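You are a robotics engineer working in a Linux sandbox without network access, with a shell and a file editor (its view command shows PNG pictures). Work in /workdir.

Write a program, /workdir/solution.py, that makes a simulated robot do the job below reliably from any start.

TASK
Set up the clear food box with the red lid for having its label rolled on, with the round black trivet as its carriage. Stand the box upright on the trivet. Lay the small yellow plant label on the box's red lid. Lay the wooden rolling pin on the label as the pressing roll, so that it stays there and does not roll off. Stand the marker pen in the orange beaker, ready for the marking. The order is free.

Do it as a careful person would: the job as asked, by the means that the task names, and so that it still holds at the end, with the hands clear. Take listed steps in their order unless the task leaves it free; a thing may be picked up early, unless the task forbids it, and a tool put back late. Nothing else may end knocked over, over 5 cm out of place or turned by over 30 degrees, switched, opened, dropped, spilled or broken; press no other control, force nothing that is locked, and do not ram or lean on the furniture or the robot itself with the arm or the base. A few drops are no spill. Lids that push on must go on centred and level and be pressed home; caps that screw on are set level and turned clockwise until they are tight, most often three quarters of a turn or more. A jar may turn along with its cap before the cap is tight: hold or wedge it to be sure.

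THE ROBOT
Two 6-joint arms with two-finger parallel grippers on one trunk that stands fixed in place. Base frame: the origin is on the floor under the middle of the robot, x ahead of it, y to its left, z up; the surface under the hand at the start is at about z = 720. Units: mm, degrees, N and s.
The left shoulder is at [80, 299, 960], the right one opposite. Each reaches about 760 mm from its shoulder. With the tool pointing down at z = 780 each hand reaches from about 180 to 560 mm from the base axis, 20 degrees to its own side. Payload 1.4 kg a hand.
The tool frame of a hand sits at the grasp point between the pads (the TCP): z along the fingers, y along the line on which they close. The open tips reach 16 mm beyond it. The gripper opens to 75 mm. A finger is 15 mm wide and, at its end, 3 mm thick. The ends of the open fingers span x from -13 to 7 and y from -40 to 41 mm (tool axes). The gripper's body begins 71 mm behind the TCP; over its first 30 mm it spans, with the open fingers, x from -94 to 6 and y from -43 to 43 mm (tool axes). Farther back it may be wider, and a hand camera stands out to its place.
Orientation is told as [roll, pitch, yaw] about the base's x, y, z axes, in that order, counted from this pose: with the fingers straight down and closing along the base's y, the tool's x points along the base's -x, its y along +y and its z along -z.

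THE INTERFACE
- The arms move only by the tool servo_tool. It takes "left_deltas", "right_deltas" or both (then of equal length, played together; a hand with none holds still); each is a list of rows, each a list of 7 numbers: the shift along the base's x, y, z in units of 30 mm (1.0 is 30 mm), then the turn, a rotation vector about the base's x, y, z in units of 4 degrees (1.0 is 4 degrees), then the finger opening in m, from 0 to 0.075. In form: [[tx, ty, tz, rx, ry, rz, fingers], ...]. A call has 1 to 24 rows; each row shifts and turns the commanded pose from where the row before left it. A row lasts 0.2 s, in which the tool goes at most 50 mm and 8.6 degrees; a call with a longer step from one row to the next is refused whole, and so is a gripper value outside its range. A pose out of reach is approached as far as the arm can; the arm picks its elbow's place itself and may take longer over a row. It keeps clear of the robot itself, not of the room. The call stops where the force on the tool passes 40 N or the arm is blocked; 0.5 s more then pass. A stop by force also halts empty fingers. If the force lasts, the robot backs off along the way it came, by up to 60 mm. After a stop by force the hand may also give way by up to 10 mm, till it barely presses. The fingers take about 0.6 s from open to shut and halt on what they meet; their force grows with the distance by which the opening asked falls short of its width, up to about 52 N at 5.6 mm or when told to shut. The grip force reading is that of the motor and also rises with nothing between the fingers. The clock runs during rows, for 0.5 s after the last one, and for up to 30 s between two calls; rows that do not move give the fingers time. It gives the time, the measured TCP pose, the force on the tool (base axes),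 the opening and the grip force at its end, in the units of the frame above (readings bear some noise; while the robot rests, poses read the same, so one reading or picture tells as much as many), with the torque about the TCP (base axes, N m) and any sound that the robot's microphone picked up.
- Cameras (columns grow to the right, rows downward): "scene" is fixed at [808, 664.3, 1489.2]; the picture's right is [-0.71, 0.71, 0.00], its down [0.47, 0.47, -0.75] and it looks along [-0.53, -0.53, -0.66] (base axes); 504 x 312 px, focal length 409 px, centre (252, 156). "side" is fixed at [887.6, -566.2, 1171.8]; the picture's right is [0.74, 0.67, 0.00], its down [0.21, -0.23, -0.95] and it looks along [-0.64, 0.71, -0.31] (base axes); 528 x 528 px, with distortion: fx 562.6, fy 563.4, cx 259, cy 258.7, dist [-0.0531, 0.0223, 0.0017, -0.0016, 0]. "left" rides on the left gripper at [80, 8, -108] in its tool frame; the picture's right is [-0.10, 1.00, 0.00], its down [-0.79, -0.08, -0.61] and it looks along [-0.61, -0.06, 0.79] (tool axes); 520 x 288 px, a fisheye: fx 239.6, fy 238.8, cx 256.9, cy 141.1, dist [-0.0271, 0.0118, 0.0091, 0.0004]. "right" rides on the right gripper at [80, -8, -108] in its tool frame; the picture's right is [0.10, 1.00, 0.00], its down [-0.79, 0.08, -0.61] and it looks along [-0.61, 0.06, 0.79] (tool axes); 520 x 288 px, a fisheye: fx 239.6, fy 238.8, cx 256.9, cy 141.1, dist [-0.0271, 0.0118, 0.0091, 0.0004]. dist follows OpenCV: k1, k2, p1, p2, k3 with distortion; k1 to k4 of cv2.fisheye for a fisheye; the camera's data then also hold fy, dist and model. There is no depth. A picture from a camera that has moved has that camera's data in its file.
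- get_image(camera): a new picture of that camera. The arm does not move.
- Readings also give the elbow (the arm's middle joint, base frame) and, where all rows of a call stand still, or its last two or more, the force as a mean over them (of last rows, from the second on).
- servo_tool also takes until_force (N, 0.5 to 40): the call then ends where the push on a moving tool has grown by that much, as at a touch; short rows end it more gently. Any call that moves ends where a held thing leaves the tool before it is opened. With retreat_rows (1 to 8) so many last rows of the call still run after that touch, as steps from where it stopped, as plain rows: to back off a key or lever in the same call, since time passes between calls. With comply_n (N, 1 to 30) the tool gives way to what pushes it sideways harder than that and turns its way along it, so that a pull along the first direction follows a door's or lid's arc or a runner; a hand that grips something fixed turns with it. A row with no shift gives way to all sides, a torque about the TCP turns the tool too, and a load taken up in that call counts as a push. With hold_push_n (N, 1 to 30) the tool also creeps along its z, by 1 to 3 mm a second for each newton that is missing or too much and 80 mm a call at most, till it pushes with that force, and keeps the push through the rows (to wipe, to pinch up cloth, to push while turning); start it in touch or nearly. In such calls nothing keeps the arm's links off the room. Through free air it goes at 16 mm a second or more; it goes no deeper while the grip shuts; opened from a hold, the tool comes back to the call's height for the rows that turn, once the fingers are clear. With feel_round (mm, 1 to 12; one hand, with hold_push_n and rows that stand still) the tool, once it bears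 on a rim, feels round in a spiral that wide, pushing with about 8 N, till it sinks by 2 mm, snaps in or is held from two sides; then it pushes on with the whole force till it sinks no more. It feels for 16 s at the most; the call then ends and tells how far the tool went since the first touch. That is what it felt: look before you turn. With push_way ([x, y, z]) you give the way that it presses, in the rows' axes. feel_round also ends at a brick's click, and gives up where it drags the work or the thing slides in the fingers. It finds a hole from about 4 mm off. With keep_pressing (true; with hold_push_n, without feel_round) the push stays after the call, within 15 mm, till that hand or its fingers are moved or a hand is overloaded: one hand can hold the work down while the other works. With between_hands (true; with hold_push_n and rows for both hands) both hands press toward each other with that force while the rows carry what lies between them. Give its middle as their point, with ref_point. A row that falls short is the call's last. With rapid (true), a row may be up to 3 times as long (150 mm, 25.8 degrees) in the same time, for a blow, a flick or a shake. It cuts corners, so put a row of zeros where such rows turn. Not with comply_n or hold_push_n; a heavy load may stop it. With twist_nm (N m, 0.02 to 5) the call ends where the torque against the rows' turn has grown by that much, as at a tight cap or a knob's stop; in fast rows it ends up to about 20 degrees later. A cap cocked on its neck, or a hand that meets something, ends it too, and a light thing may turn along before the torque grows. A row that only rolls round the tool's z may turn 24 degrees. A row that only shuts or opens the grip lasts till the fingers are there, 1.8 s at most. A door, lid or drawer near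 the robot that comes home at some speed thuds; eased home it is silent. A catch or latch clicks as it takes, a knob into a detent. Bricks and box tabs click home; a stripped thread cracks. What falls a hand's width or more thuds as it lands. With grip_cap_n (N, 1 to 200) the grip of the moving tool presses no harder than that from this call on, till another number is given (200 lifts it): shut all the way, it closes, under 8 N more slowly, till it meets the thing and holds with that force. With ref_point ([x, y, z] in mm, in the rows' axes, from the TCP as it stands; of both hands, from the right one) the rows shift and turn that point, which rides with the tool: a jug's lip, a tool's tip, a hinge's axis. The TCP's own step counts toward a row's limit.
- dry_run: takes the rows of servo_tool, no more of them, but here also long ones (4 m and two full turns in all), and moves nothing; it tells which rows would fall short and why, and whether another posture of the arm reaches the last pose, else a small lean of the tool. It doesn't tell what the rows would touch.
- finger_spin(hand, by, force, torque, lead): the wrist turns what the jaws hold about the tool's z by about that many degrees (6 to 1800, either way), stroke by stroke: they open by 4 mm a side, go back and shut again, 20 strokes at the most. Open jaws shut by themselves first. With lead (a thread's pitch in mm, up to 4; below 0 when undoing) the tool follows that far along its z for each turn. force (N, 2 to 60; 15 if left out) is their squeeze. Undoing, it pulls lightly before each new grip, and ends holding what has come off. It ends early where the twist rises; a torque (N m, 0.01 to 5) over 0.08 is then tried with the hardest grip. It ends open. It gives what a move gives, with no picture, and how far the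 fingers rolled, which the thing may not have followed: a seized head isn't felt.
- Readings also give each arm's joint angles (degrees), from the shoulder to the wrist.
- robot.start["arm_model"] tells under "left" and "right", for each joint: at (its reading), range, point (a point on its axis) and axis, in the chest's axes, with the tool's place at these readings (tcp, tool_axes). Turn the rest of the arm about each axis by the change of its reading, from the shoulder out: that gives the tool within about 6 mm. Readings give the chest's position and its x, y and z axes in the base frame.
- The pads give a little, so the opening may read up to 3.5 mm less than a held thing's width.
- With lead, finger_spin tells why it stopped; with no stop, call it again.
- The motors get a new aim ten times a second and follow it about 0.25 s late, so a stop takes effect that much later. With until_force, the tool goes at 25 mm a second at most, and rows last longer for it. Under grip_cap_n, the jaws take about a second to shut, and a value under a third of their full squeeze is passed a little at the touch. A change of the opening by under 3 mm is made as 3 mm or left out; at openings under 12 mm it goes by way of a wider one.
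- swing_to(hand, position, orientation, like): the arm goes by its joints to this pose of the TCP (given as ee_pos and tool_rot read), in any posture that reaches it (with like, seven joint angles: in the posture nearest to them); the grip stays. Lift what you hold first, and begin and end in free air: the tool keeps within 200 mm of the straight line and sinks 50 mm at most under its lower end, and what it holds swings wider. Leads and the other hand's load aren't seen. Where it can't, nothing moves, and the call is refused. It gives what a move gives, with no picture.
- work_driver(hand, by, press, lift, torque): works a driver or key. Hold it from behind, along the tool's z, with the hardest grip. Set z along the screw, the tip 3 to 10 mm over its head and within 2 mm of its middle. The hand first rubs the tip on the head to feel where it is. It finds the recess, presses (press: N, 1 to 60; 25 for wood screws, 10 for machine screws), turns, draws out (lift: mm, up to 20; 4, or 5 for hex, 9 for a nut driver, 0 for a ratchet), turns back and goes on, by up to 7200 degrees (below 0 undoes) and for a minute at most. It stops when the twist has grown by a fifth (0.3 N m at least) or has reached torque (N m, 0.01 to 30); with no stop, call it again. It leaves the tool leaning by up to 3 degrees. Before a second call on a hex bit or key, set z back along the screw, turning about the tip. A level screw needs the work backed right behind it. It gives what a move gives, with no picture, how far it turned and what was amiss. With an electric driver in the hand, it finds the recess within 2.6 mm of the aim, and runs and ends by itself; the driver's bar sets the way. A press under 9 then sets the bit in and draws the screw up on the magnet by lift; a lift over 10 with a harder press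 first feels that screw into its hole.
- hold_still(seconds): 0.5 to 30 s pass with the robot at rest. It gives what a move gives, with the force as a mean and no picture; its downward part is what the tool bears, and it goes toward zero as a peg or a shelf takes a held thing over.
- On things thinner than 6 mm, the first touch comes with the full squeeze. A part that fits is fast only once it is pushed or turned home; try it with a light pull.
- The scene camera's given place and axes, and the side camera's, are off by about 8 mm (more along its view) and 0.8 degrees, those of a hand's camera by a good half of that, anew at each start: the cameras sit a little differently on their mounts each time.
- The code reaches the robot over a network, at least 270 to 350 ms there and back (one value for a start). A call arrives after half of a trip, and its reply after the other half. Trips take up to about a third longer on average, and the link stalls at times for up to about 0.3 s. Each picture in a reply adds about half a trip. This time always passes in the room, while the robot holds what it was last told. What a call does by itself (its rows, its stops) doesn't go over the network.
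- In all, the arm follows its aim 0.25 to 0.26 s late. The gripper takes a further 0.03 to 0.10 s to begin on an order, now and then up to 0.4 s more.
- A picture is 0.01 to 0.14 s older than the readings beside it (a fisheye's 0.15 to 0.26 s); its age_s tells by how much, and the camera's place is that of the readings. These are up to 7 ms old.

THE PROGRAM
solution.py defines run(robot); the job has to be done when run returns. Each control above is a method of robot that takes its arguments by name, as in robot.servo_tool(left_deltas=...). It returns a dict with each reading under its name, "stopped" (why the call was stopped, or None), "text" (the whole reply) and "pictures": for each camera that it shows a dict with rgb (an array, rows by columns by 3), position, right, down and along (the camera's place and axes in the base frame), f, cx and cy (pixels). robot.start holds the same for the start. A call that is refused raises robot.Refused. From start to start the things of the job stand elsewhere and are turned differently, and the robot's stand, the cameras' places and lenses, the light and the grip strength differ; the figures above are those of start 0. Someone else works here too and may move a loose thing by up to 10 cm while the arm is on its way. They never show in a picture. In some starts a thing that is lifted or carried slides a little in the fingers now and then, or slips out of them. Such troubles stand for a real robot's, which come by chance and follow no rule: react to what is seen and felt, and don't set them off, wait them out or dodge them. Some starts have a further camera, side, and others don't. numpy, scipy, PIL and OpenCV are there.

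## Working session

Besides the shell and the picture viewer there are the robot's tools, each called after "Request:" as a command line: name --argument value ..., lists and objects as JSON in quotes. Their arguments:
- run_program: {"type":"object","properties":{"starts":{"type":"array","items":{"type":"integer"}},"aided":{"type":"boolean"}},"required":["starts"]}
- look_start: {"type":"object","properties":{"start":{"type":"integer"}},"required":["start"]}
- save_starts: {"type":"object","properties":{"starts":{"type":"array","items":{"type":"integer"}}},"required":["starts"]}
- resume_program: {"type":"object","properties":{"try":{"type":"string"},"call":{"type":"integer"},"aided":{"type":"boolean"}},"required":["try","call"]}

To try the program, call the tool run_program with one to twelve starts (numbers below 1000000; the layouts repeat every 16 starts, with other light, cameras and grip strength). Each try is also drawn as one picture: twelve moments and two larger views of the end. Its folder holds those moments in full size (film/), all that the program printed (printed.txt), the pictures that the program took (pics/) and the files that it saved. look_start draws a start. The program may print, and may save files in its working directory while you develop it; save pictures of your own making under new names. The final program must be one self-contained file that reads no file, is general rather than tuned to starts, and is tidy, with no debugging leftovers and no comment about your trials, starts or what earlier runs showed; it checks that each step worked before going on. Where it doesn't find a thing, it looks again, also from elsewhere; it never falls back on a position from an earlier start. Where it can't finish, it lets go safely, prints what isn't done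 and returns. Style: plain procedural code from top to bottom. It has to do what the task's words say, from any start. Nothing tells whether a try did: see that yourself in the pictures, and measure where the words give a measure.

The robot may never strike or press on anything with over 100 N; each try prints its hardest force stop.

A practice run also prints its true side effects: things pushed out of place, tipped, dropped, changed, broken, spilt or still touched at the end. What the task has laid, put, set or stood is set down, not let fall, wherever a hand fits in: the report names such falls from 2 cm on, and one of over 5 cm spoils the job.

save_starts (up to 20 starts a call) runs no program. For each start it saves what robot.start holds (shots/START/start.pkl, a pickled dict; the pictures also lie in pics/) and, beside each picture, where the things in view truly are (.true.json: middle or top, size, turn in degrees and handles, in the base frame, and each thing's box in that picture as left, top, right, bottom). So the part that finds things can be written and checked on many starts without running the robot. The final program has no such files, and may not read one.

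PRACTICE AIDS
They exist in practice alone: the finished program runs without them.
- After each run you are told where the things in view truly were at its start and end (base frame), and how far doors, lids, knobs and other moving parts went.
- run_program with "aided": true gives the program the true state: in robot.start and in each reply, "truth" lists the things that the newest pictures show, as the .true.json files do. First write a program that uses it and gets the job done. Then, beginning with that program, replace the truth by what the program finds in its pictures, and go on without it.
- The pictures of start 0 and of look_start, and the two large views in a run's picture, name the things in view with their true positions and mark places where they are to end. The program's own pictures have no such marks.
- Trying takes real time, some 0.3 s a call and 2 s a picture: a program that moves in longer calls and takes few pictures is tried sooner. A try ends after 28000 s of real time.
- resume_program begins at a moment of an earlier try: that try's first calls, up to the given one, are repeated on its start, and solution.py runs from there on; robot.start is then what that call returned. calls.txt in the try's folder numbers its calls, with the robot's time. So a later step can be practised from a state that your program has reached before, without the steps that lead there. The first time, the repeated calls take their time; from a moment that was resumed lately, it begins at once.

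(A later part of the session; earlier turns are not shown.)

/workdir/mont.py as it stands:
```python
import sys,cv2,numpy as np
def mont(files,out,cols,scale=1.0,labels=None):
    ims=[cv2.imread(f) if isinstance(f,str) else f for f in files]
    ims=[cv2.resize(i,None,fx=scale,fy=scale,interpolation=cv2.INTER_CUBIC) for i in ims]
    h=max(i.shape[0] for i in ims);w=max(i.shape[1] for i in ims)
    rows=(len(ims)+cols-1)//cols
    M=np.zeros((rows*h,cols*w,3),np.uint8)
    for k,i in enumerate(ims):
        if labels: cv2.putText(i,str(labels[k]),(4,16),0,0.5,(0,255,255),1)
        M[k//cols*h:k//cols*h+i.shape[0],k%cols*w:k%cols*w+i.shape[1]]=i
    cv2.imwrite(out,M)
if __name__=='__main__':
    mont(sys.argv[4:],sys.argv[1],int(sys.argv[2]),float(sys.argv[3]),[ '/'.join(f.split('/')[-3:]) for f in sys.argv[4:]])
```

View /workdir/v/a.png

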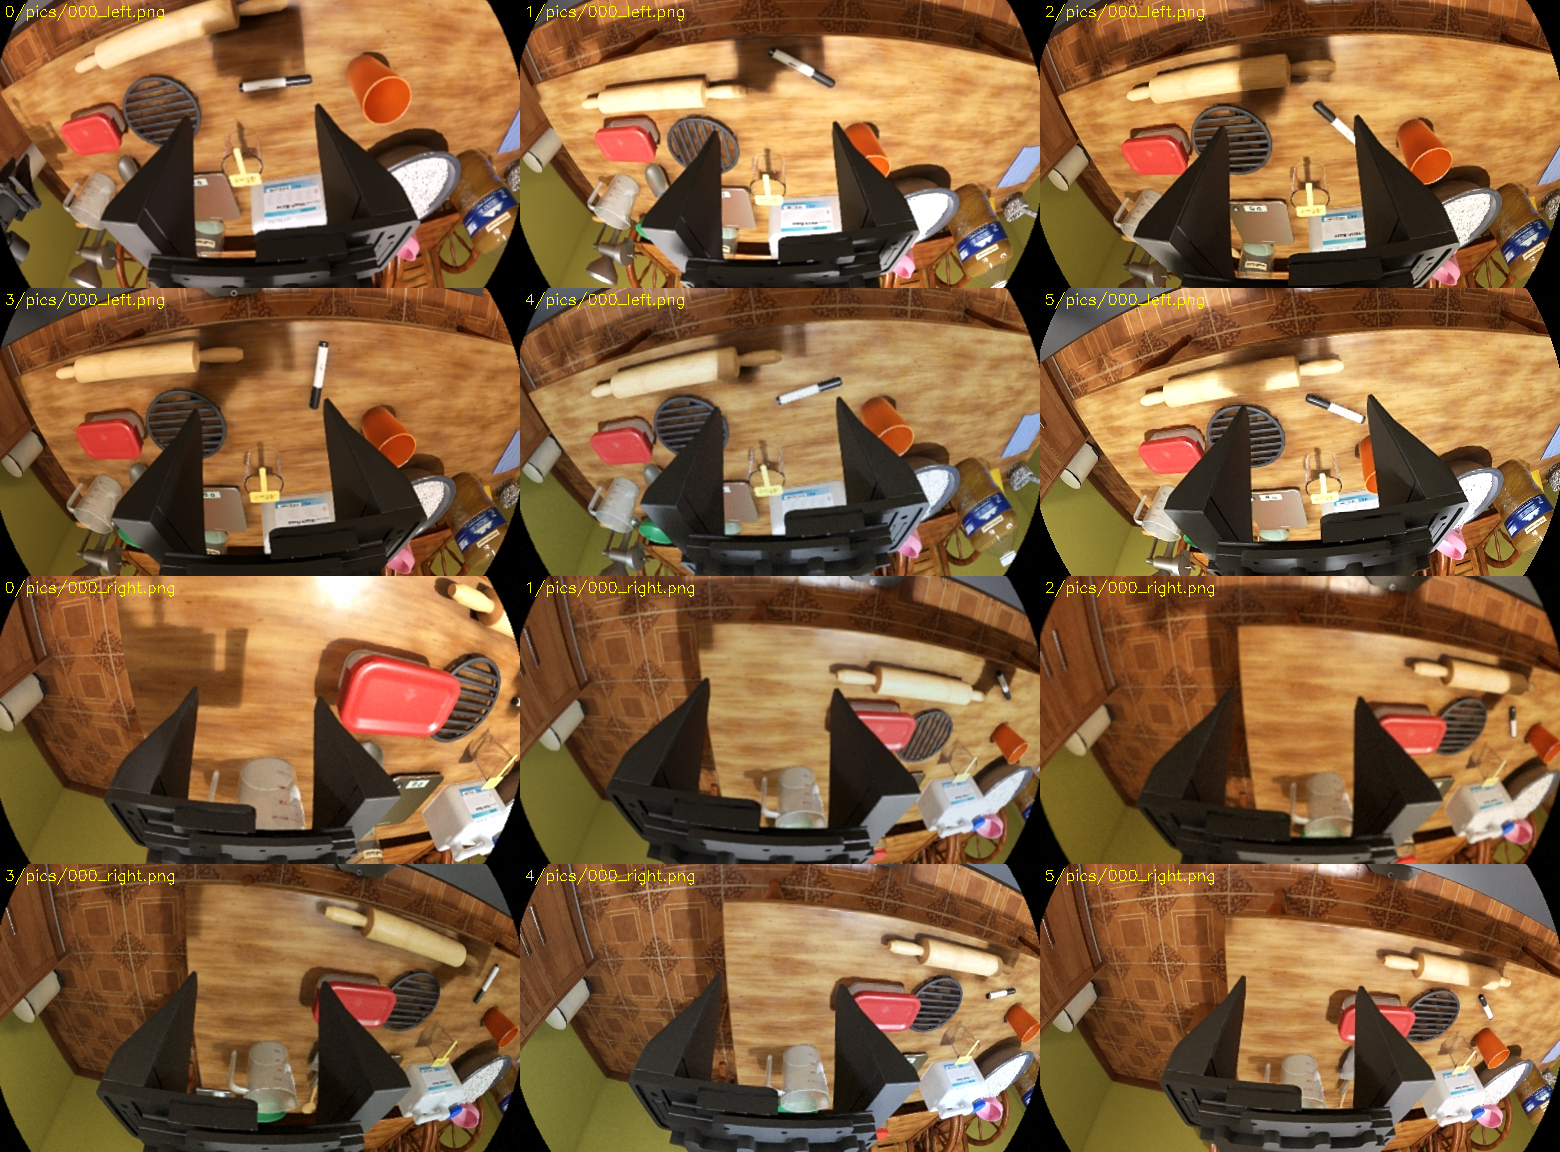

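View /workdir/v/b.png

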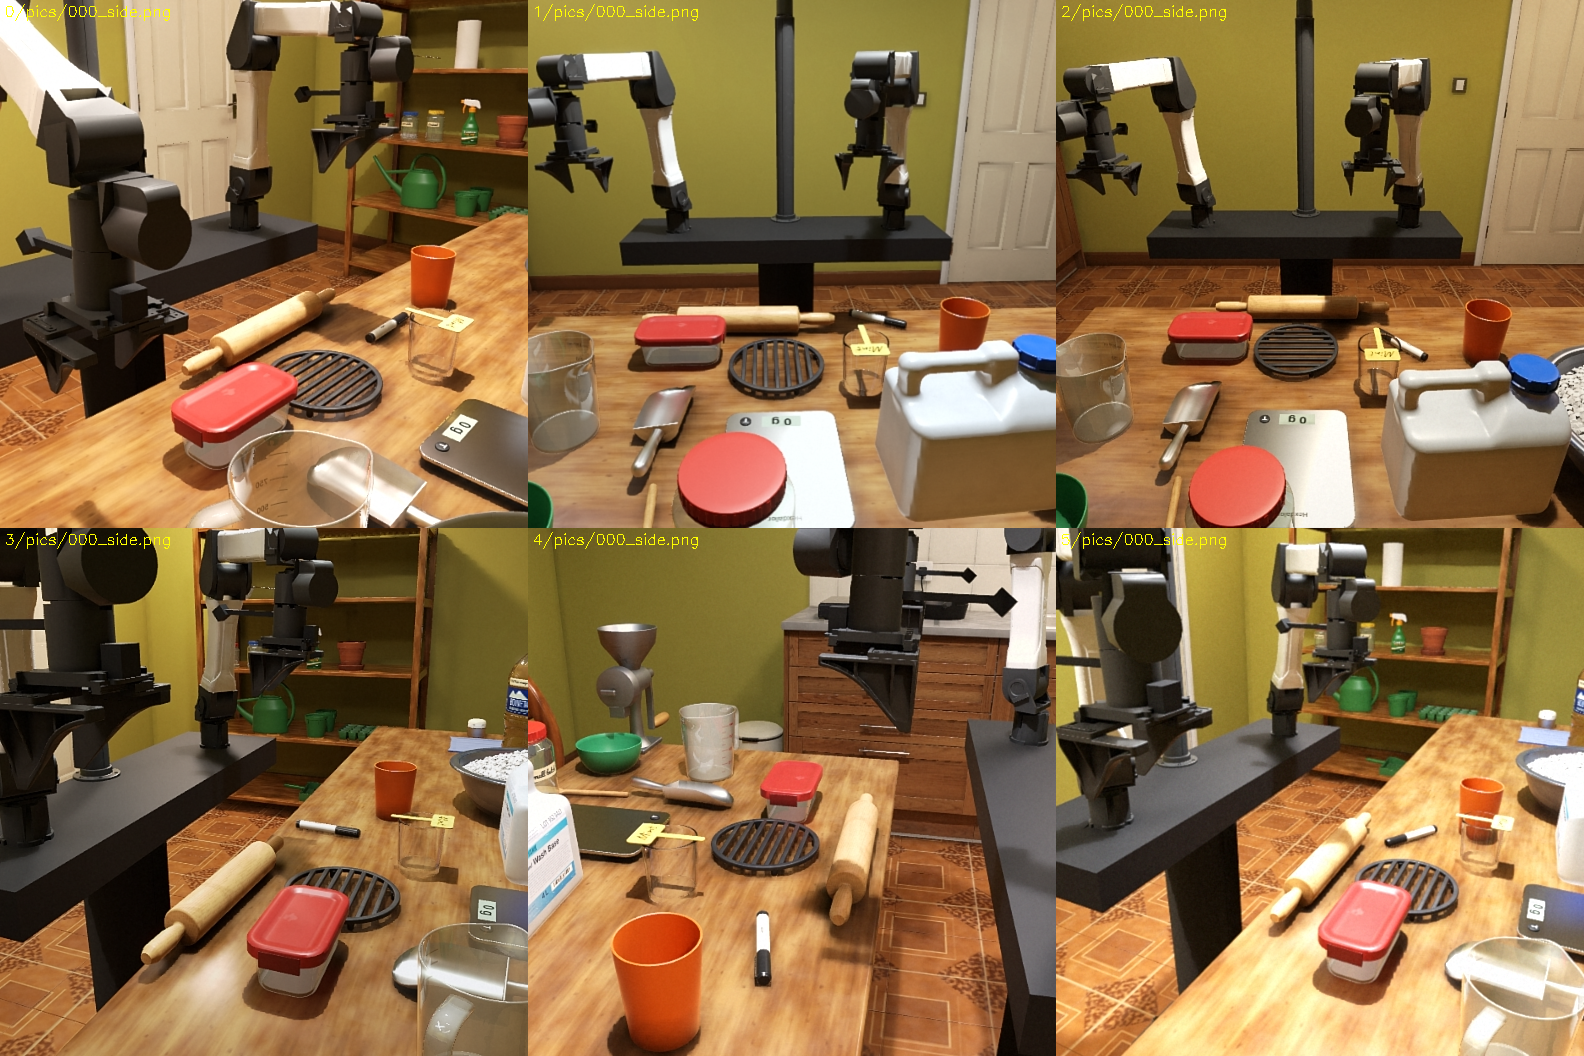

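```bash
cd /workdir; python3 - <<'E'
import cv2
from mont import mont
def crop(f,x,y,w,h): return cv2.imread(f)[y:y+h,x:x+w].copy()
mont([crop('shots/3/pics/000_side.png',230,340,150,150),crop('shots/0/pics/000_side.png',160,340,150,150),crop('shots/1/pics/000_side.png',80,270,150,150),crop('shots/4/pics/000_side.png',80,270,150,150),crop('shots/4/pics/000_side.png',210,210,150,150),crop('shots/0/pics/000_right.png',320,40,150,150)],'v/a.png',3,3.5)
E
python3 mont.py v/b.png 3 1.0 shots/{6,7,8,9,10,11}/pics/000_side.png
```

```text
(no output)
```

View /workdir/v/a.png

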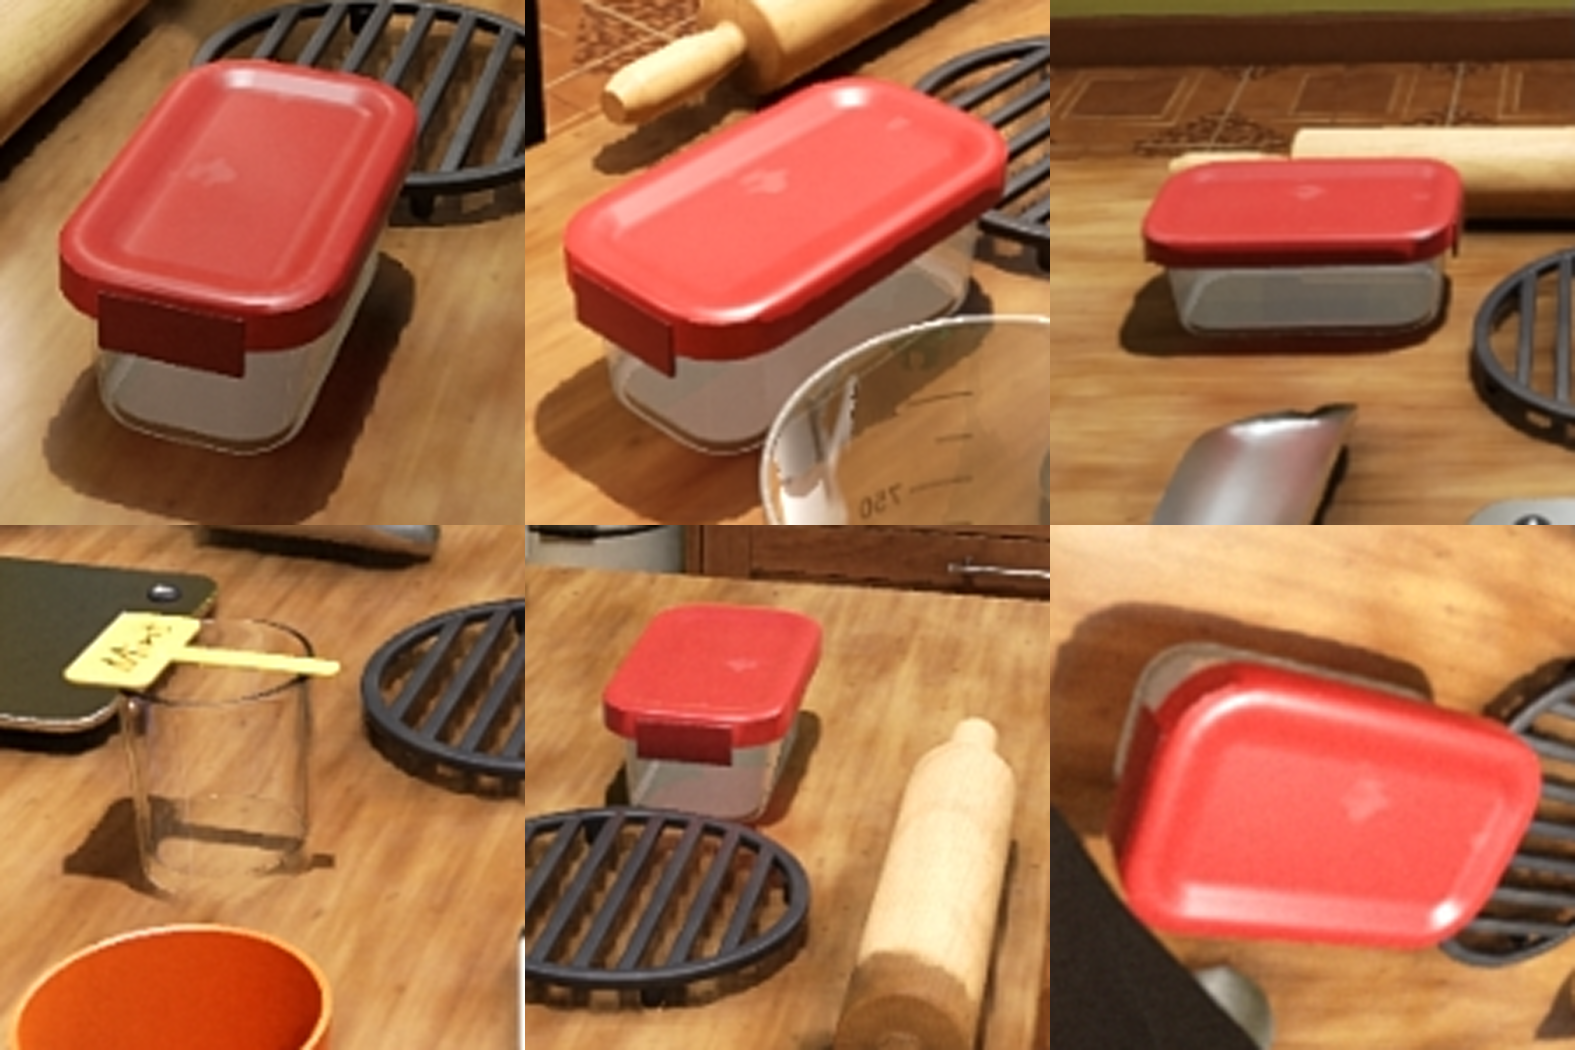

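```bash
cd /workdir; cat > kin.py <<'E'
import numpy as np
from scipy.spatial.transform import Rotation as Rot
DOWN=np.diag([-1.,1.,-1.])
def rv(v): return Rot.from_rotvec(v).as_matrix()
def rlog(R): return Rot.from_matrix(R).as_rotvec()
def rpy(r,p,y): return Rot.from_euler('xyz',[r,p,y],degrees=True).as_matrix()@DOWN
def to_rpy(R): return Rot.from_matrix(R@DOWN).as_euler('xyz',degrees=True)
J=[0,1,3,4,5,6]
def arm(start,h):
    m=start['arm_model'][h]
    U,_,V=np.linalg.svd(np.array(m['tool_axes']).T)
    ax=np.array(m['axis'])[J]
    return dict(at=np.array(m['at'])[J],rng=np.array(m['range'])[J],pt=np.array(m['point'])[J]+start['chest position'],ax=ax/np.linalg.norm(ax,axis=1)[:,None],tcp=np.array(m['tcp'])+start['chest position'],R=U@V)
def fk(a,q):
    R=np.eye(3);t=np.zeros(3);P=[];A=[]
    for i in range(6):
        P.append(R@a['pt'][i]+t);A.append(R@a['ax'][i])
        S=rv(a['ax'][i]*np.radians(q[i]-a['at'][i]))
        t=t+R@(a['pt'][i]-S@a['pt'][i]);R=R@S
    return R@a['tcp']+t,R@a['R'],np.array(P),np.array(A)
def ik(a,p,R,q=None,margin=0):
    q=np.array(a['at'] if q is None else q,float)
    for it in range(60):
        pp,RR,P,A=fk(a,q)
        e=np.r_[p-pp,200*rlog(R@RR.T)]
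        if np.linalg.norm(e)<0.1: break
        Jm=np.vstack([np.cross(A,pp-P).T,200*A.T])
        d=np.degrees(np.linalg.solve(Jm.T@Jm+100*np.eye(6),Jm.T@e))
        d*=min(1,20/np.abs(d).max())
        q=np.clip(q+d,a['rng'][:,0]+margin,a['rng'][:,1]-margin)
    return q,np.linalg.norm(e)
E
python3 - <<'E'
import pickle
from kin import *
np.set_printoptions(precision=1,suppress=True,linewidth=150)
d=pickle.load(open('shots/0/start.pkl','rb'))
L=arm(d,'left');Rr=arm(d,'right')
d1=pickle.load(open('shots/5/start.pkl','rb'))
p,R,_,_=fk(L,np.array(d1['left_joint angles'])[J]);print(p,to_rpy(R),d1['left_ee_pos'],d1['left_tool_rot'])
# max horizontal reach from the shoulder axis vs pitch, z
for z in (735,760,815,860,900,950,1000):
    out=[]
    for pitch in (45,30,15,0,-15,-30,-45,-60,-75,-90):
        ok=[r for r in range(100,800,10) if ik(L,np.array([60+r,300,z]),rpy(0,pitch,0),margin=3)[1]<1]
        out.append((pitch,(min(ok),max(ok)) if ok else None))
    print(z,out)
E
```

```text
[ 263.    76.5 1026. ] [ 0.  -0.4 -0.2] [262.8, 76.4, 1026.3] [0.0, -0.4, -0.2]
735 [(45, (100, 270)), (30, (100, 350)), (15, (100, 420)), (0, (100, 490)), (-15, (140, 550)), (-30, (200, 610)), (-45, (260, 670)), (-60, (350, 710)), (-75, (490, 740)), (-90, (600, 740))]
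760 [(45, (100, 270)), (30, (100, 340)), (15, (100, 420)), (0, (100, 490)), (-15, (130, 550)), (-30, (200, 610)), (-45, (260, 670)), (-60, (330, 720)), (-75, (470, 740)), (-90, (600, 750))]
815 [(45, (100, 240)), (30, (100, 320)), (15, (100, 400)), (0, (100, 480)), (-15, (100, 540)), (-30, (160, 610)), (-45, (240, 670)), (-60, (310, 720)), (-75, (420, 750)), (-90, (570, 760))]
860 [(45, (100, 200)), (30, (100, 290)), (15, (100, 380)), (0, (100, 460)), (-15, (100, 530)), (-30, (100, 600)), (-45, (140, 660)), (-60, (290, 720)), (-75, (340, 750)), (-90, (540, 770))]
900 [(45, (100, 150)), (30, (100, 240)), (15, (100, 350)), (0, (100, 440)), (-15, (100, 520)), (-30, (100, 590)), (-45, (120, 650)), (-60, (190, 710)), (-75, (330, 750)), (-90, (490, 770))]
950 [(45, None), (30, None), (15, (100, 280)), (0, (100, 400)), (-15, (100, 490)), (-30, (100, 570)), (-45, (100, 640)), (-60, (170, 700)), (-75, (270, 740)), (-90, (360, 770))]
1000 [(45, None), (30, None), (15, None), (0, (120, 330)), (-15, (100, 460)), (-30, (100, 540)), (-45, (100, 610)), (-60, (130, 680)), (-75, (200, 730)), (-90, (320, 770))]
```

```bash
cd /workdir; cat > solution.py <<'E'
import numpy as np, pickle, os, sys
def run(robot):
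    print(os.getcwd(), os.listdir('.'), os.path.exists('/workdir/kin.py'), sys.version)
    print([m for m in dir(robot) if not m.startswith('_')])
    print(robot.start.keys())
    def show(tag,r):
        print('##',tag,{k:v for k,v in r.items() if k not in('pictures','text','truth') and not k.startswith('right') and not k.startswith('chest')}, list(r.get('pictures',{})))
    r=robot.servo_tool(left_deltas=[[0,0,0,0,0,0,0.075]]*3); print(r['text']); show('zero',r)
    r=robot.servo_tool(left_deltas=[[0,0,0,0,0,0,0.075]]*3); show('zero',r)
    r=robot.servo_tool(left_deltas=[[1,0,-1,0,0,0,0.075]]*4); show('+120,0,-120',r)
    r=robot.servo_tool(left_deltas=[[0,0,0,0,0,0,0.075]]*3); show('zero',r)
    r=robot.servo_tool(left_deltas=[[0,0,0,0,0,0,0.075]]*3); show('zero',r)
    r=robot.hold_still(seconds=1); show('hold',r)
    for k in range(4):
        r=robot.servo_tool(left_deltas=[[0,0.1,0,0,0,0,0.075]]); show('y+3',r)
    for k in range(4):
        r=robot.servo_tool(left_deltas=[[0,-0.1,0,0,0,0,0.075]]); show('y-3',r)
    for k in range(4):
        r=robot.servo_tool(left_deltas=[[0,0,0.1,0,0,0,0.075]]); show('z+3',r)
    for k in range(4):
        r=robot.servo_tool(left_deltas=[[0,0,-0.1,0,0,0,0.075]]); show('z-3',r)
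    r=robot.servo_tool(left_deltas=[[1,0,0,0,-2,0,0.04]]*4); show('+120, pitch-32',r)
    r=robot.servo_tool(left_deltas=[[0,0,0,0,0,0,0.0]]*3); show('zero',r)
    r=robot.get_image(camera='left'); print(r['text']); show('img',r)
    r=robot.dry_run(left_deltas=[[10,0,0,0,0,0,0.0]]); print(r)
    r=robot.swing_to(hand='left',position=[450,200,950],orientation=[0,-20,-30]); print(r['text']); show('swing',r)
    r=robot.servo_tool(left_deltas=[[0,0,0,0,0,0,0.075]]*3); show('zero',r)
E
```

```text
(no output)
```

Request:
run_program --starts '[0]' --aided true

```text
start 0: the program ran to its end; ended at 35 s after 28 calls; force stops 0; side effects: none; picture: runs/002_start0/film.png
truly, at the start (base frame, mm): food box middle [440.0, -119.0, 750.0], turned -90.0 degrees; trivet middle [450.0, 61.0, 729.0], turned -90.0 degrees; plant label middle [550.0, 221.0, 813.0], turned -90.0 degrees; lid middle [440.0, -119.0, 779.0], turned -90.0 degrees; rolling pin middle [282.0, 130.0, 748.0], turned 93.0 degrees; marker pen middle [425.0, 305.0, 729.0], turned 90.0 degrees; orange beaker middle [422.0, 479.0, 778.0], turned -23.0 degrees; measuring jug middle [650.0, -279.0, 792.0], turned -110.0 degrees; hand scoop middle [665.0, -114.0, 741.0], turned -4.0 degrees; tumbler middle [550.0, 221.0, 766.0], turned -90.0 degrees; kitchen scale tare button middle [664.0, 16.0, 739.0], slid to -0.0 (shut 0.0, open 2.0)
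truly, at the end (base frame, mm): food box middle [440.0, -119.0, 750.0], turned -90.0 degrees; trivet middle [450.0, 61.0, 729.0], turned -90.0 degrees; plant label middle [550.0, 221.0, 813.0], turned -90.0 degrees; lid middle [440.0, -119.0, 779.0], turned -90.0 degrees; rolling pin middle [282.0, 130.0, 748.0], turned 93.0 degrees; marker pen middle [425.0, 305.0, 729.0], turned 90.0 degrees; orange beaker middle [422.0, 479.0, 778.0], turned -23.0 degrees; tumbler middle [550.0, 221.0, 766.0], turned -90.0 degrees; measuring jug middle [650.0, -279.0, 792.0], turned -110.0 degrees; kitchen scale tare button middle [664.0, 16.0, 739.0], slid to -0.0 (shut 0.0, open 2.0); hand scoop middle [665.0, -114.0, 741.0], turned -4.0 degrees; plastic canister middle [763.0, 321.0, 819.0], turned -87.0 degrees; blue canister cap middle [759.0, 397.0, 907.0], turned -87.0 degrees; kitchen scale middle [750.0, 71.0, 729.0], turned -90.0 degrees
truly, parts that move: kitchen scale tare button slides from 0 (shut) to 2 (open) mm: -0 at the start, -0 to -0 on the way, -0 at the end
, 279.0, 902.0]]}, {'name': 'blue canister cap', 'centre': [759.0, 397.0, 907.0], 'size': [62.0, 62.0, 19.0], 'yaw': -87.0, 'tilt': 0, 'foot_top_z': [898.0, 917.0]}, {'name': 'measuring jug', 'centre': [650.0, -279.0, 792.0], 'size': [173.0, 120.0, 145.0], 'yaw': -110.0, 'tilt': 0, 'foot_top_z': [720.0, 865.0], 'handles': [[623.0, -354.0, 800.0]]}, {'name': 'kitchen scale tare button', 'centre': [664.0, 16.0, 739.0], 'handles': [[664.0, 16.0, 741.0]], 'moves': 'slides', 'axis': [0.0, 0.0, -1.0], 'now': -0.0, 'shut_open': [0.0, 2.0]}, {'name': 'kitchen scale', 'centre': [750.0, 71.0, 729.0], 'size': [170.0, 220.0, 18.0], 'yaw': -90.0, 'tilt': 0, 'foot_top_z': [720.0, 738.0]}, {'name': 'hand scoop', 'centre':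 [665.0, -114.0, 741.0], 'size': [219.0, 75.0, 41.0], 'yaw': -4.0, 'tilt': 0, 'foot_top_z': [720.0, 761.0], 'handles': [[730.0, -117.0, 745.0]]}, {'name': 'steel basin', 'centre': [750.0, 621.0, 773.0], 'size': [361.0, 361.0, 106.0], 'yaw': -90.0, 'tilt': 0, 'foot_top_z': [720.0, 826.0]}], 'pictures': {}}
clock: 32.6
left_ee_pos: [449.8, 200.4, 944.2]
left_tool_rot: [0.1, -19.4, -30.0]
left_ft_force: [1.6, -1.0, -1.2]
left_ft_torque: [-0.09, -0.05, 0.02]
left_finger_gap: 0.0
left_grip_force: 40.1
left_joint angles: [13.8, 20.9, 0.0, 87.6, 52.8, 84.8, -15.3]
left_elbow: [171.1, 272.9, 1206.9]
right_ee_pos: [397.6, -300.1, 884.5]
right_tool_rot: [0.6, -0.1, 0.0]
right_ft_force: [1.2, 0.2, 0.6]
right_ft_torque: [-0.01, 0.03, -0.03]
right_finger_gap: 74.9
right_grip_force: 0.1
right_joint angles: [-0.3, 26.8, 0.0, 93.3, 59.8, 89.4, -0.3]
right_elbow: [198.9, -301.1, 1196.2]
chest position: [0.0, -0.1, 960.1]
chest axes: [[1.0, 0.0, 0.0], [0.0, 1.0, 0.0], [0.0, 0.0, 1.0]]
## swing {'stopped': None, 'clock': 32.6, 'left_ee_pos': [449.8, 200.4, 944.2], 'left_tool_rot': [0.1, -19.4, -30.0], 'left_ft_force': [1.6, -1.0, -1.2], 'left_ft_torque': [-0.09, -0.05, 0.02], 'left_finger_gap': 0.0, 'left_grip_force': 40.1, 'left_joint angles': [13.8, 20.9, 0.0, 87.6, 52.8, 84.8, -15.3], 'left_elbow': [171.1, 272.9, 1206.9]} []
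## zero {'stopped': None, 'clock': 34.5, 'left_ee_pos': [450.0, 199.4, 946.3], 'left_tool_rot': [0.0, -19.7, -30.0], 'left_ft_force': [2.3, -0.8, 1.2], 'left_mean force': [2.37, -0.83, -0.23], 'left_ft_torque': [0.01, 0.02, 0.05], 'left_finger_gap': 74.5, 'left_grip_force': 0.1, 'left_joint angles': [13.8, 20.7, 0.0, 87.4, 52.9, 84.6, -15.2], 'left_elbow': [170.1, 273.0, 1206.9], "left joints allow a turn about the tool's z of": [100.0, -140.0]} []
```

```bash
cd /workdir; ls runs runs/002_start0 runs/002_start0/*/; cut -c1-520 runs/002_start0/printed.txt | sed "s/'left_elbow.*//; s/left_//g; s/'stopped': None, //"| head -120; cat runs/002_start0/calls.txt | cut -c1-200
```

```text
runs:
002_start0

runs/002_start0:
calls.txt
film
film.png
pics
printed.txt
solution.py

runs/002_start0/film/:
00_0s.png
01_6s.png
02_6s.png
03_12s.png
04_17s.png
05_17s.png
06_23s.png
07_23s.png
08_29s.png
09_34s.png
10_34s.png
11_35s.png

runs/002_start0/pics/:
000_left.json
000_left.png
000_right.json
000_right.png
000_scene.json
000_scene.png
000_side.json
000_side.png
030_left.json
030_left.png
/workdir/runs/002_start0 ['.link', 'solution.py', 'printed.txt', 'pics'] True 3.13.15 (main, Aug  5 2026, 12:25:43) [GCC 15.3.0]
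['Refused', 'start']
dict_keys(['stopped', 'text', 'clock', 'ee_pos', 'tool_rot', 'ft_force', 'ft_torque', 'finger_gap', 'grip_force', 'joint angles', 
clock: 1.3
ee_pos: [304.2, 286.9, 1026.2]
tool_rot: [-0.4, 0.3, 0.1]
ft_force: [0.1, 0.0, 0.8]
mean force: [-0.15, 0.16, -0.07]
ft_torque: [0.0, 0.0, -0.01]
finger_gap: 74.9
grip_force: 0.0
joint angles: [2.4, 4.5, 0.0, 89.4, 86.3, 89.6, 2.4]
elbow: [101.0, 297.9, 1223.2]
right_ee_pos: [397.6, -300.1, 884.5]
right_tool_rot: [0.6, -0.1, 0.0]
right_ft_force: [-0.6, -0.4, 0.3]
right_mean force: [-0.08, -0.03, -0.39]
right_ft_torque: [-0.01, 0.02, 0.01]
right_finger_gap: 74.9
right_grip_force: 0.1
right_joint angles: [-0.3, 26.8, 0.0, 93.3, 59.8, 89.4, -0.3]
right_elbow: [198.9, -301.1, 1196.2]
left joints allow a turn about the tool's z of: [130.0, -120.0]
chest position: [0.0, -0.1, 960.1]
chest axes: [[1.0, 0.0, 0.0], [0.0, 1.0, 0.0], [0.0, 0.0, 1.0]]
## zero {'clock': 1.3, 'ee_pos': [304.2, 286.9, 1026.2], 'tool_rot': [-0.4, 0.3, 0.1], 'ft_force': [0.1, 0.0, 0.8], 'mean force': [-0.15, 0.16, -0.07], 'ft_torque': [0.0, 0.0, -0.01], 'finger_gap': 74.9, 'grip_force': 0.0, 'joint angles': [2.4, 4.5, 0.0, 89.4, 86.3, 89.6, 2.4], 
## zero {'clock': 2.9, 'ee_pos': [304.2, 286.9, 1026.2], 'tool_rot': [-0.4, 0.3, 0.1], 'ft_force': [0.3, 0.1, -0.2], 'mean force': [-0.18, 0.09, 0.17], 'ft_torque': [0.02, 0.03, -0.02], 'finger_gap': 74.9, 'grip_force': 0.0, 'joint angles': [2.4, 4.5, 0.0, 89.4, 86.3, 89.6, 2.4], 
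## +120,0,-120 {'clock': 4.5, 'ee_pos': [422.0, 285.0, 907.0], 'tool_rot': [-0.4, 0.4, 0.2], 'ft_force': [-8.8, 0.3, -2.7], 'ft_torque': [0.03, -0.05, 0.02], 'finger_gap': 74.9, 'grip_force': 0.0, 'joint angles': [1.9, 31.6, 0.0, 80.8, 68.0, 89.6, 2.1], 
## zero {'clock': 6.0, 'ee_pos': [422.9, 285.2, 907.1], 'tool_rot': [-0.4, 0.2, 0.2], 'ft_force': [-5.0, -1.1, 0.1], 'mean force': [-5.03, -0.38, -1.16], 'ft_torque': [0.0, 0.01, 0.05], 'finger_gap': 74.9, 'grip_force': 0.1, 'joint angles': [1.9, 31.7, 0.0, 80.6, 67.9, 89.6, 2.1], 
## zero {'clock': 7.5, 'ee_pos': [423.0, 285.2, 907.1], 'tool_rot': [-0.4, 0.2, 0.2], 'ft_force': [-4.2, 0.7, -0.7], 'mean force': [-4.65, -0.46, -0.75], 'ft_torque': [0.01, 0.03, 0.03], 'finger_gap': 74.9, 'grip_force': 0.0, 'joint angles': [1.9, 31.7, 0.0, 80.6, 67.9, 89.6, 2.1], 
## hold {'clock': 9.4, 'ee_pos': [423.1, 285.2, 907.1], 'tool_rot': [-0.4, 0.2, 0.2], 'ft_force': [-4.5, 0.0, -0.4], 'mean force': [-4.6, -0.37, -0.77], 'ft_torque': [-0.03, 0.0, 0.02], 'finger_gap': 74.9, 'grip_force': 0.1, 'joint angles': [1.9, 31.7, 0.0, 80.6, 67.9, 89.6, 2.1], 
## y+3 {'clock': 10.5, 'ee_pos': [423.3, 288.0, 907.2], 'tool_rot': [-0.4, 0.2, 0.2], 'ft_force': [-3.0, 0.3, -0.2], 'ft_torque': [0.02, 0.01, 0.04], 'finger_gap': 74.9, 'grip_force': 0.0, 'joint angles': [1.5, 31.7, 0.0, 80.6, 67.9, 89.6, 1.7], 
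## y+3 {'clock': 11.6, 'ee_pos': [423.4, 291.2, 907.1], 'tool_rot': [-0.4, 0.2, 0.2], 'ft_force': [-3.2, 0.0, 0.3], 'ft_torque': [-0.02, 0.02, 0.06], 'finger_gap': 74.9, 'grip_force': 0.1, 'joint angles': [1.1, 31.7, 0.0, 80.5, 67.9, 89.6, 1.2], 
## y+3 {'clock': 12.6, 'ee_pos': [423.5, 294.1, 907.2], 'tool_rot': [-0.4, 0.2, 0.2], 'ft_force': [-0.7, -0.8, -0.2], 'ft_torque': [0.02, 0.04, 0.04], 'finger_gap': 74.9, 'grip_force': 0.1, 'joint angles': [0.7, 31.7, 0.0, 80.6, 67.9, 89.6, 0.8], 
## y+3 {'clock': 13.8, 'ee_pos': [423.6, 297.2, 906.9], 'tool_rot': [-0.4, 0.1, 0.2], 'ft_force': [-1.2, -0.4, 1.3], 'ft_torque': [0.0, 0.04, 0.06], 'finger_gap': 74.9, 'grip_force': 0.1, 'joint angles': [0.2, 31.7, 0.0, 80.5, 67.9, 89.6, 0.4], 
## y-3 {'clock': 14.9, 'ee_pos': [423.4, 296.0, 907.0], 'tool_rot': [-0.4, 0.2, 0.0], 'ft_force': [-0.4, -0.5, -0.2], 'ft_torque': [-0.01, 0.02, -0.01], 'finger_gap': 74.9, 'grip_force': 0.1, 'joint angles': [0.4, 31.7, 0.0, 80.6, 67.9, 89.6, 0.4], 
## y-3 {'clock': 16.0, 'ee_pos': [423.4, 294.2, 907.0], 'tool_rot': [-0.4, 0.1, 0.0], 'ft_force': [0.9, 0.6, 0.0], 'ft_torque': [0.02, 0.0, -0.04], 'finger_gap': 74.9, 'grip_force': 0.0, 'joint angles': [0.7, 31.7, 0.0, 80.6, 67.9, 89.6, 0.6], 
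## y-3 {'clock': 17.1, 'ee_pos': [423.4, 291.5, 907.0], 'tool_rot': [-0.4, 0.2, -0.1], 'ft_force': [-2.0, 0.4, 0.6], 'ft_torque': [0.02, -0.02, -0.04], 'finger_gap': 74.9, 'grip_force': 0.0, 'joint angles': [1.1, 31.7, 0.0, 80.5, 67.9, 89.6, 0.9], 
## y-3 {'clock': 18.3, 'ee_pos': [423.5, 288.4, 907.1], 'tool_rot': [-0.4, 0.2, -0.1], 'ft_force': [-1.5, 1.6, 0.2], 'ft_torque': [0.02, 0.02, -0.07], 'finger_gap': 74.9, 'grip_force': 0.1, 'joint angles': [1.5, 31.7, 0.0, 80.5, 67.9, 89.6, 1.3], 
## z+3 {'clock': 19.4, 'ee_pos': [422.2, 288.8, 907.5], 'tool_rot': [-0.4, 0.5, -0.1], 'ft_force': [-3.6, 0.9, -2.1], 'ft_torque': [0.0, -0.04, -0.07], 'finger_gap': 74.9, 'grip_force': 0.1, 'joint angles': [1.5, 31.7, 0.0, 80.5, 68.3, 89.6, 1.3], 
## z+3 {'clock': 20.6, 'ee_pos': [424.0, 288.2, 911.3], 'tool_rot': [-0.4, 0.2, -0.1], 'ft_force': [-3.5, 2.0, -1.2], 'ft_torque': [0.01, -0.01, -0.03], 'finger_gap': 74.9, 'grip_force': 0.1, 'joint angles': [1.5, 31.8, 0.0, 79.5, 68.9, 89.6, 1.4], 
## z+3 {'clock': 21.6, 'ee_pos': [422.8, 288.0, 913.3], 'tool_rot': [-0.4, 0.5, -0.1], 'ft_force': [-5.3, 0.4, -2.0], 'ft_torque': [-0.03, -0.04, -0.02], 'finger_gap': 74.9, 'grip_force': 0.2, 'joint angles': [1.5, 31.8, 0.0, 79.1, 69.6, 89.6, 1.4], 
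## z+3 {'clock': 22.7, 'ee_pos': [422.9, 287.9, 915.6], 'tool_rot': [-0.4, 0.6, -0.1], 'ft_force': [-2.4, 1.5, -1.3], 'ft_torque': [0.02, -0.04, -0.03], 'finger_gap': 74.9, 'grip_force': 0.0, 'joint angles': [1.5, 31.8, 0.0, 78.6, 70.2, 89.6, 1.4], 
## z-3 {'clock': 23.8, 'ee_pos': [423.6, 288.8, 915.4], 'tool_rot': [-0.4, 0.4, -0.1], 'ft_force': [4.3, -0.9, 1.6], 'ft_torque': [-0.02, 0.05, -0.01], 'finger_gap': 74.9, 'grip_force': 0.0, 'joint angles': [1.4, 31.7, 0.0, 78.7, 70.0, 89.6, 1.4], 
## z-3 {'clock': 24.9, 'ee_pos': [425.4, 288.0, 914.4], 'tool_rot': [-0.4, 0.0, -0.1], 'ft_force': [1.4, 1.0, 1.3], 'ft_torque': [-0.04, 0.04, -0.02], 'finger_gap': 74.9, 'grip_force': 0.0, 'joint angles': [1.5, 31.7, 0.0, 78.8, 69.4, 89.6, 1.4], 
## z-3 {'clock': 26.0, 'ee_pos': [424.5, 287.9, 911.4], 'tool_rot': [-0.4, 0.0, -0.1], 'ft_force': [1.8, 1.3, 1.5], 'ft_torque': [0.01, 0.01, -0.06], 'finger_gap': 74.9, 'grip_force': 0.0, 'joint angles': [1.6, 31.7, 0.0, 79.5, 68.8, 89.6, 1.4], 
## z-3 {'clock': 27.0, 'ee_pos': [425.0, 287.8, 908.8], 'tool_rot': [-0.4, -0.2, -0.1], 'ft_force': [4.2, 0.6, 2.2], 'ft_torque': [0.02, 0.02, -0.02], 'finger_gap': 74.9, 'grip_force': 0.0, 'joint angles': [1.6, 31.7, 0.0, 80.1, 68.0, 89.6, 1.4], 
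## +120, pitch-32 {'clock': 28.7, 'ee_pos': [543.7, 286.6, 902.6], 'tool_rot': [-0.8, -31.2, 0.2], 'ft_force': [4.0, -0.8, 1.3], 'ft_torque': [0.05, 0.09, -0.02], 'finger_gap': 39.9, 'grip_force': 0.1, 'joint angles': [1.5, 29.8, 0.0, 87.3, 31.7, 90.0, 1.4], 
## zero {'clock': 30.4, 'ee_pos': [543.7, 286.1, 902.7], 'tool_rot': [-0.7, -31.2, 0.1], 'ft_force': [1.1, -0.8, -0.7], 'mean force': [1.48, -0.01, -0.6], 'ft_torque': [-0.06, -0.02, 0.01], 'finger_gap': 0.0, 'grip_force': 40.3, 'joint angles': [1.6, 29.8, 0.0, 87.3, 31.7, 90.2, 1.4], 
taken
## img {'taken': ''} ['left']
{'text': "left hand would fall short: row 1 (row 1: the arm can't take that pose from this posture; short by 189.0 mm and 0.0 degrees; no clear posture reaches the last pose from here)", 'left hand would fall short': "row 1 (row 1: the arm can't take that pose from this posture; short by 189.0 mm and 0.0 degrees; no clear posture reaches the last pose from here)", 'truth': [{'name': 'food box', 'centre': [440.0, -119.0, 750.0], 'size': [162.0, 90.0, 61.0], 'yaw': -90.0, 'tilt': 0, 'foot_top_z': [72
clock: 32.6
ee_pos: [449.8, 200.4, 944.2]
tool_rot: [0.1, -19.4, -30.0]
ft_force: [1.6, -1.0, -1.2]
ft_torque: [-0.09, -0.05, 0.02]
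finger_gap: 0.0
grip_force: 40.1
joint angles: [13.8, 20.9, 0.0, 87.6, 52.8, 84.8, -15.3]
elbow: [171.1, 272.9, 1206.9]
right_ee_pos: [397.6, -300.1, 884.5]
right_tool_rot: [0.6, -0.1, 0.0]
right_ft_force: [1.2, 0.2, 0.6]
right_ft_torque: [-0.01, 0.03, -0.03]
right_finger_gap: 74.9
right_grip_force: 0.1
right_joint angles: [-0.3, 26.8, 0.0, 93.3, 59.8, 89.4, -0.3]
right_elbow: [198.9, -301.1, 1196.2]
chest position: [0.0, -0.1, 960.1]
chest axes: [[1.0, 0.0, 0.0], [0.0, 1.0, 0.0], [0.0, 0.0, 1.0]]
## swing {'clock': 32.6, 'ee_pos': [449.8, 200.4, 944.2], 'tool_rot': [0.1, -19.4, -30.0], 'ft_force': [1.6, -1.0, -1.2], 'ft_torque': [-0.09, -0.05, 0.02], 'finger_gap': 0.0, 'grip_force': 40.1, 'joint angles': [13.8, 20.9, 0.0, 87.6, 52.8, 84.8, -15.3], 
## zero {'clock': 34.5, 'ee_pos': [450.0, 199.4, 946.3], 'tool_rot': [0.0, -19.7, -30.0], 'ft_force': [2.3, -0.8, 1.2], 'mean force': [2.37, -0.83, -0.23], 'ft_torque': [0.01, 0.02, 0.05], 'finger_gap': 74.5, 'grip_force': 0.1, 'joint angles': [13.8, 20.7, 0.0, 87.4, 52.9, 84.6, -15.2], 
1 1.3 s servo_tool
2 2.9 s servo_tool
3 4.5 s servo_tool
4 6.0 s servo_tool
5 7.5 s servo_tool
6 9.4 s hold_still
7 10.5 s servo_tool
8 11.6 s servo_tool
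9 12.6 s servo_tool
10 13.8 s servo_tool
11 14.9 s servo_tool
12 16.0 s servo_tool
13 17.1 s servo_tool
14 18.3 s servo_tool
15 19.4 s servo_tool
16 20.6 s servo_tool
17 21.6 s servo_tool
18 22.7 s servo_tool
19 23.8 s servo_tool
20 24.9 s servo_tool
21 26.0 s servo_tool
22 27.0 s servo_tool
23 28.7 s servo_tool
24 30.4 s servo_tool
25 30.8 s get_image
26 31.4 s dry_run
27 32.6 s swing_to
28 34.5 s servo_tool
```

```bash
cd /workdir; cat > lib.py <<'E'
import numpy as np, pickle
from kin import *
np.set_printoptions(precision=1,suppress=True,linewidth=170)
S={}
def init(robot):
    S['last']=robot.start
    S['log']=[]
    for h in('left','right'):
        S[h]=dict(p=np.array(robot.start[h+'_ee_pos']),R=rpy(*robot.start[h+'_tool_rot']),gap=robot.start[h+'_finger_gap'],arm=None)
        if 'arm_model' in robot.start: S[h]['arm']=arm(robot.start,h)
def pose(h):
    r=S['last'];return np.array(r[h+'_ee_pos']),rpy(*r[h+'_tool_rot'])
def move(robot,goals,step=30,turn=6,still=0,**kw):
    n=1
    for h,(p,R,g) in goals.items():
        n=max(n,np.linalg.norm(p-S[h]['p'])/step,np.degrees(np.linalg.norm(rlog(R@S[h]['R'].T)))/turn)
    n=int(np.ceil(n));rows={}
    for h,(p,R,g) in goals.items():
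        g=S[h]['gap'] if g is None else g
        g=min(g,75)
        rows[h]=[[*((p-S[h]['p'])/n/30),*(np.degrees(rlog(R@S[h]['R'].T))/n/4),g/1000]]*n+[[0,0,0,0,0,0,g/1000]]*still
        S[h].update(p=np.array(p,float),R=R,gap=g)
    for k in range(0,n+still,24):
        r=robot.servo_tool(**{h+'_deltas':[[float(x) for x in w] for w in v[k:k+24]] for h,v in rows.items()},**kw)
        S['last']=r
        if r['stopped']:
            print('STOP',r['stopped'])
            for h in goals: S[h]['p'],S[h]['R']=pose(h)
            break
    return r
def snap(robot,cam,tag=''):
    r=robot.get_image(camera=cam);p=r['pictures'][cam]
    S['log'].append(dict(cam=cam,tag=tag,pic=p,read={k:v for k,v in S['last'].items() if k not in('pictures','truth','text')},truth=r.get('truth')))
    return p
def save(robot): pickle.dump(dict(start=robot.start,log=S['log']),open('log.pkl','wb'))
def truth(r): return {t['name']:t for t in r['truth']}
def st(h,tag=''):
    r=S['last'];print(tag,h,'p',r[h+'_ee_pos'],'cmd',S[h]['p'],'rot',r[h+'_tool_rot'],'F',r[h+'_ft_force'],'gap',r[h+'_finger_gap'],'grip',r[h+'_grip_force'],r.get('sound',''))
def lean(bearing,l,spin=0):
    "fingers leaning l degrees outwards along bearing, spun about own axis"
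    return rv([0,0,np.radians(bearing)])@rv([0,-np.radians(l),0])@rv([0,0,np.radians(spin)])@DOWN
def bearing(h,p): return np.degrees(np.arctan2(p[1]-(300 if h=='left' else -300),p[0]-60))
def natural(h,p,spin=0,minlean=0,margin=6):
    for l in range(minlean,91,3):
        R=lean(bearing(h,p),l,spin)
        if ik(S[h]['arm'],np.array(p,float),R,margin=margin)[1]<1: return R
    return None
E
cat > solution.py <<'E'
import sys; sys.path.insert(0,'/workdir')
from lib import *
def run(robot):
    init(robot);T=truth(robot.start)
    c=lambda n:np.array(T[n]['centre'])
    home={h:(np.array([300,s*420,980.]),lean(s*25,0),75) for h,s in(('left',1),('right',-1))}
    move(robot,home,still=2)
    snap(robot,'scene');snap(robot,'left');snap(robot,'right')
    def look(h,p,z,spin=0,minlean=0,gap=75,tag=''):
        p=np.array([p[0],p[1],z]);R=natural(h,p,spin,minlean)
        if R is None: print('no',tag);return
        move(robot,{h:(p,R,gap)},still=2);snap(robot,h,tag)
    h='left'
    look(h,c('marker pen')+[-30,0,0],900,tag='pen')
    look(h,c('marker pen'),870,spin=40,tag='pen')
    look(h,c('orange beaker')+[-20,0,0],920,tag='beaker')
    look(h,c('plant label')+[-60,0,0],930,tag='label')
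    look(h,c('plant label')+[-15,0,0],860,tag='label')
    look(h,c('plant label')+[-15,0,0],860,gap=40,spin=20,tag='label')
    look(h,c('trivet'),930,tag='trivet')
    look(h,c('trivet'),850,tag='trivet')
    look(h,c('trivet'),850,spin=-50,tag='trivet')
    look(h,c('trivet'),850,spin=50,tag='trivet')
    look(h,c('lid')+[0,130,0],830,tag='lid')
    look(h,c('rolling pin'),880,tag='pin')
    look(h,c('rolling pin'),850,spin=-40,tag='pin')
    move(robot,{h:home[h]})
    h='right'
    look(h,c('lid')+[-50,-100,0],930,tag='lid')
    look(h,c('lid'),920,tag='lid')
    look(h,c('lid'),850,tag='lid')
    look(h,c('lid'),850,spin=60,tag='lid')
    look(h,c('lid'),850,spin=-60,tag='lid')
    look(h,c('trivet'),930,tag='trivet')
    look(h,c('trivet'),850,tag='trivet')
    look(h,c('rolling pin'),900,tag='pin')
    look(h,c('rolling pin'),850,spin=40,tag='pin')
    move(robot,{h:home[h]})
    save(robot)
E
```

```text
(no output)
```

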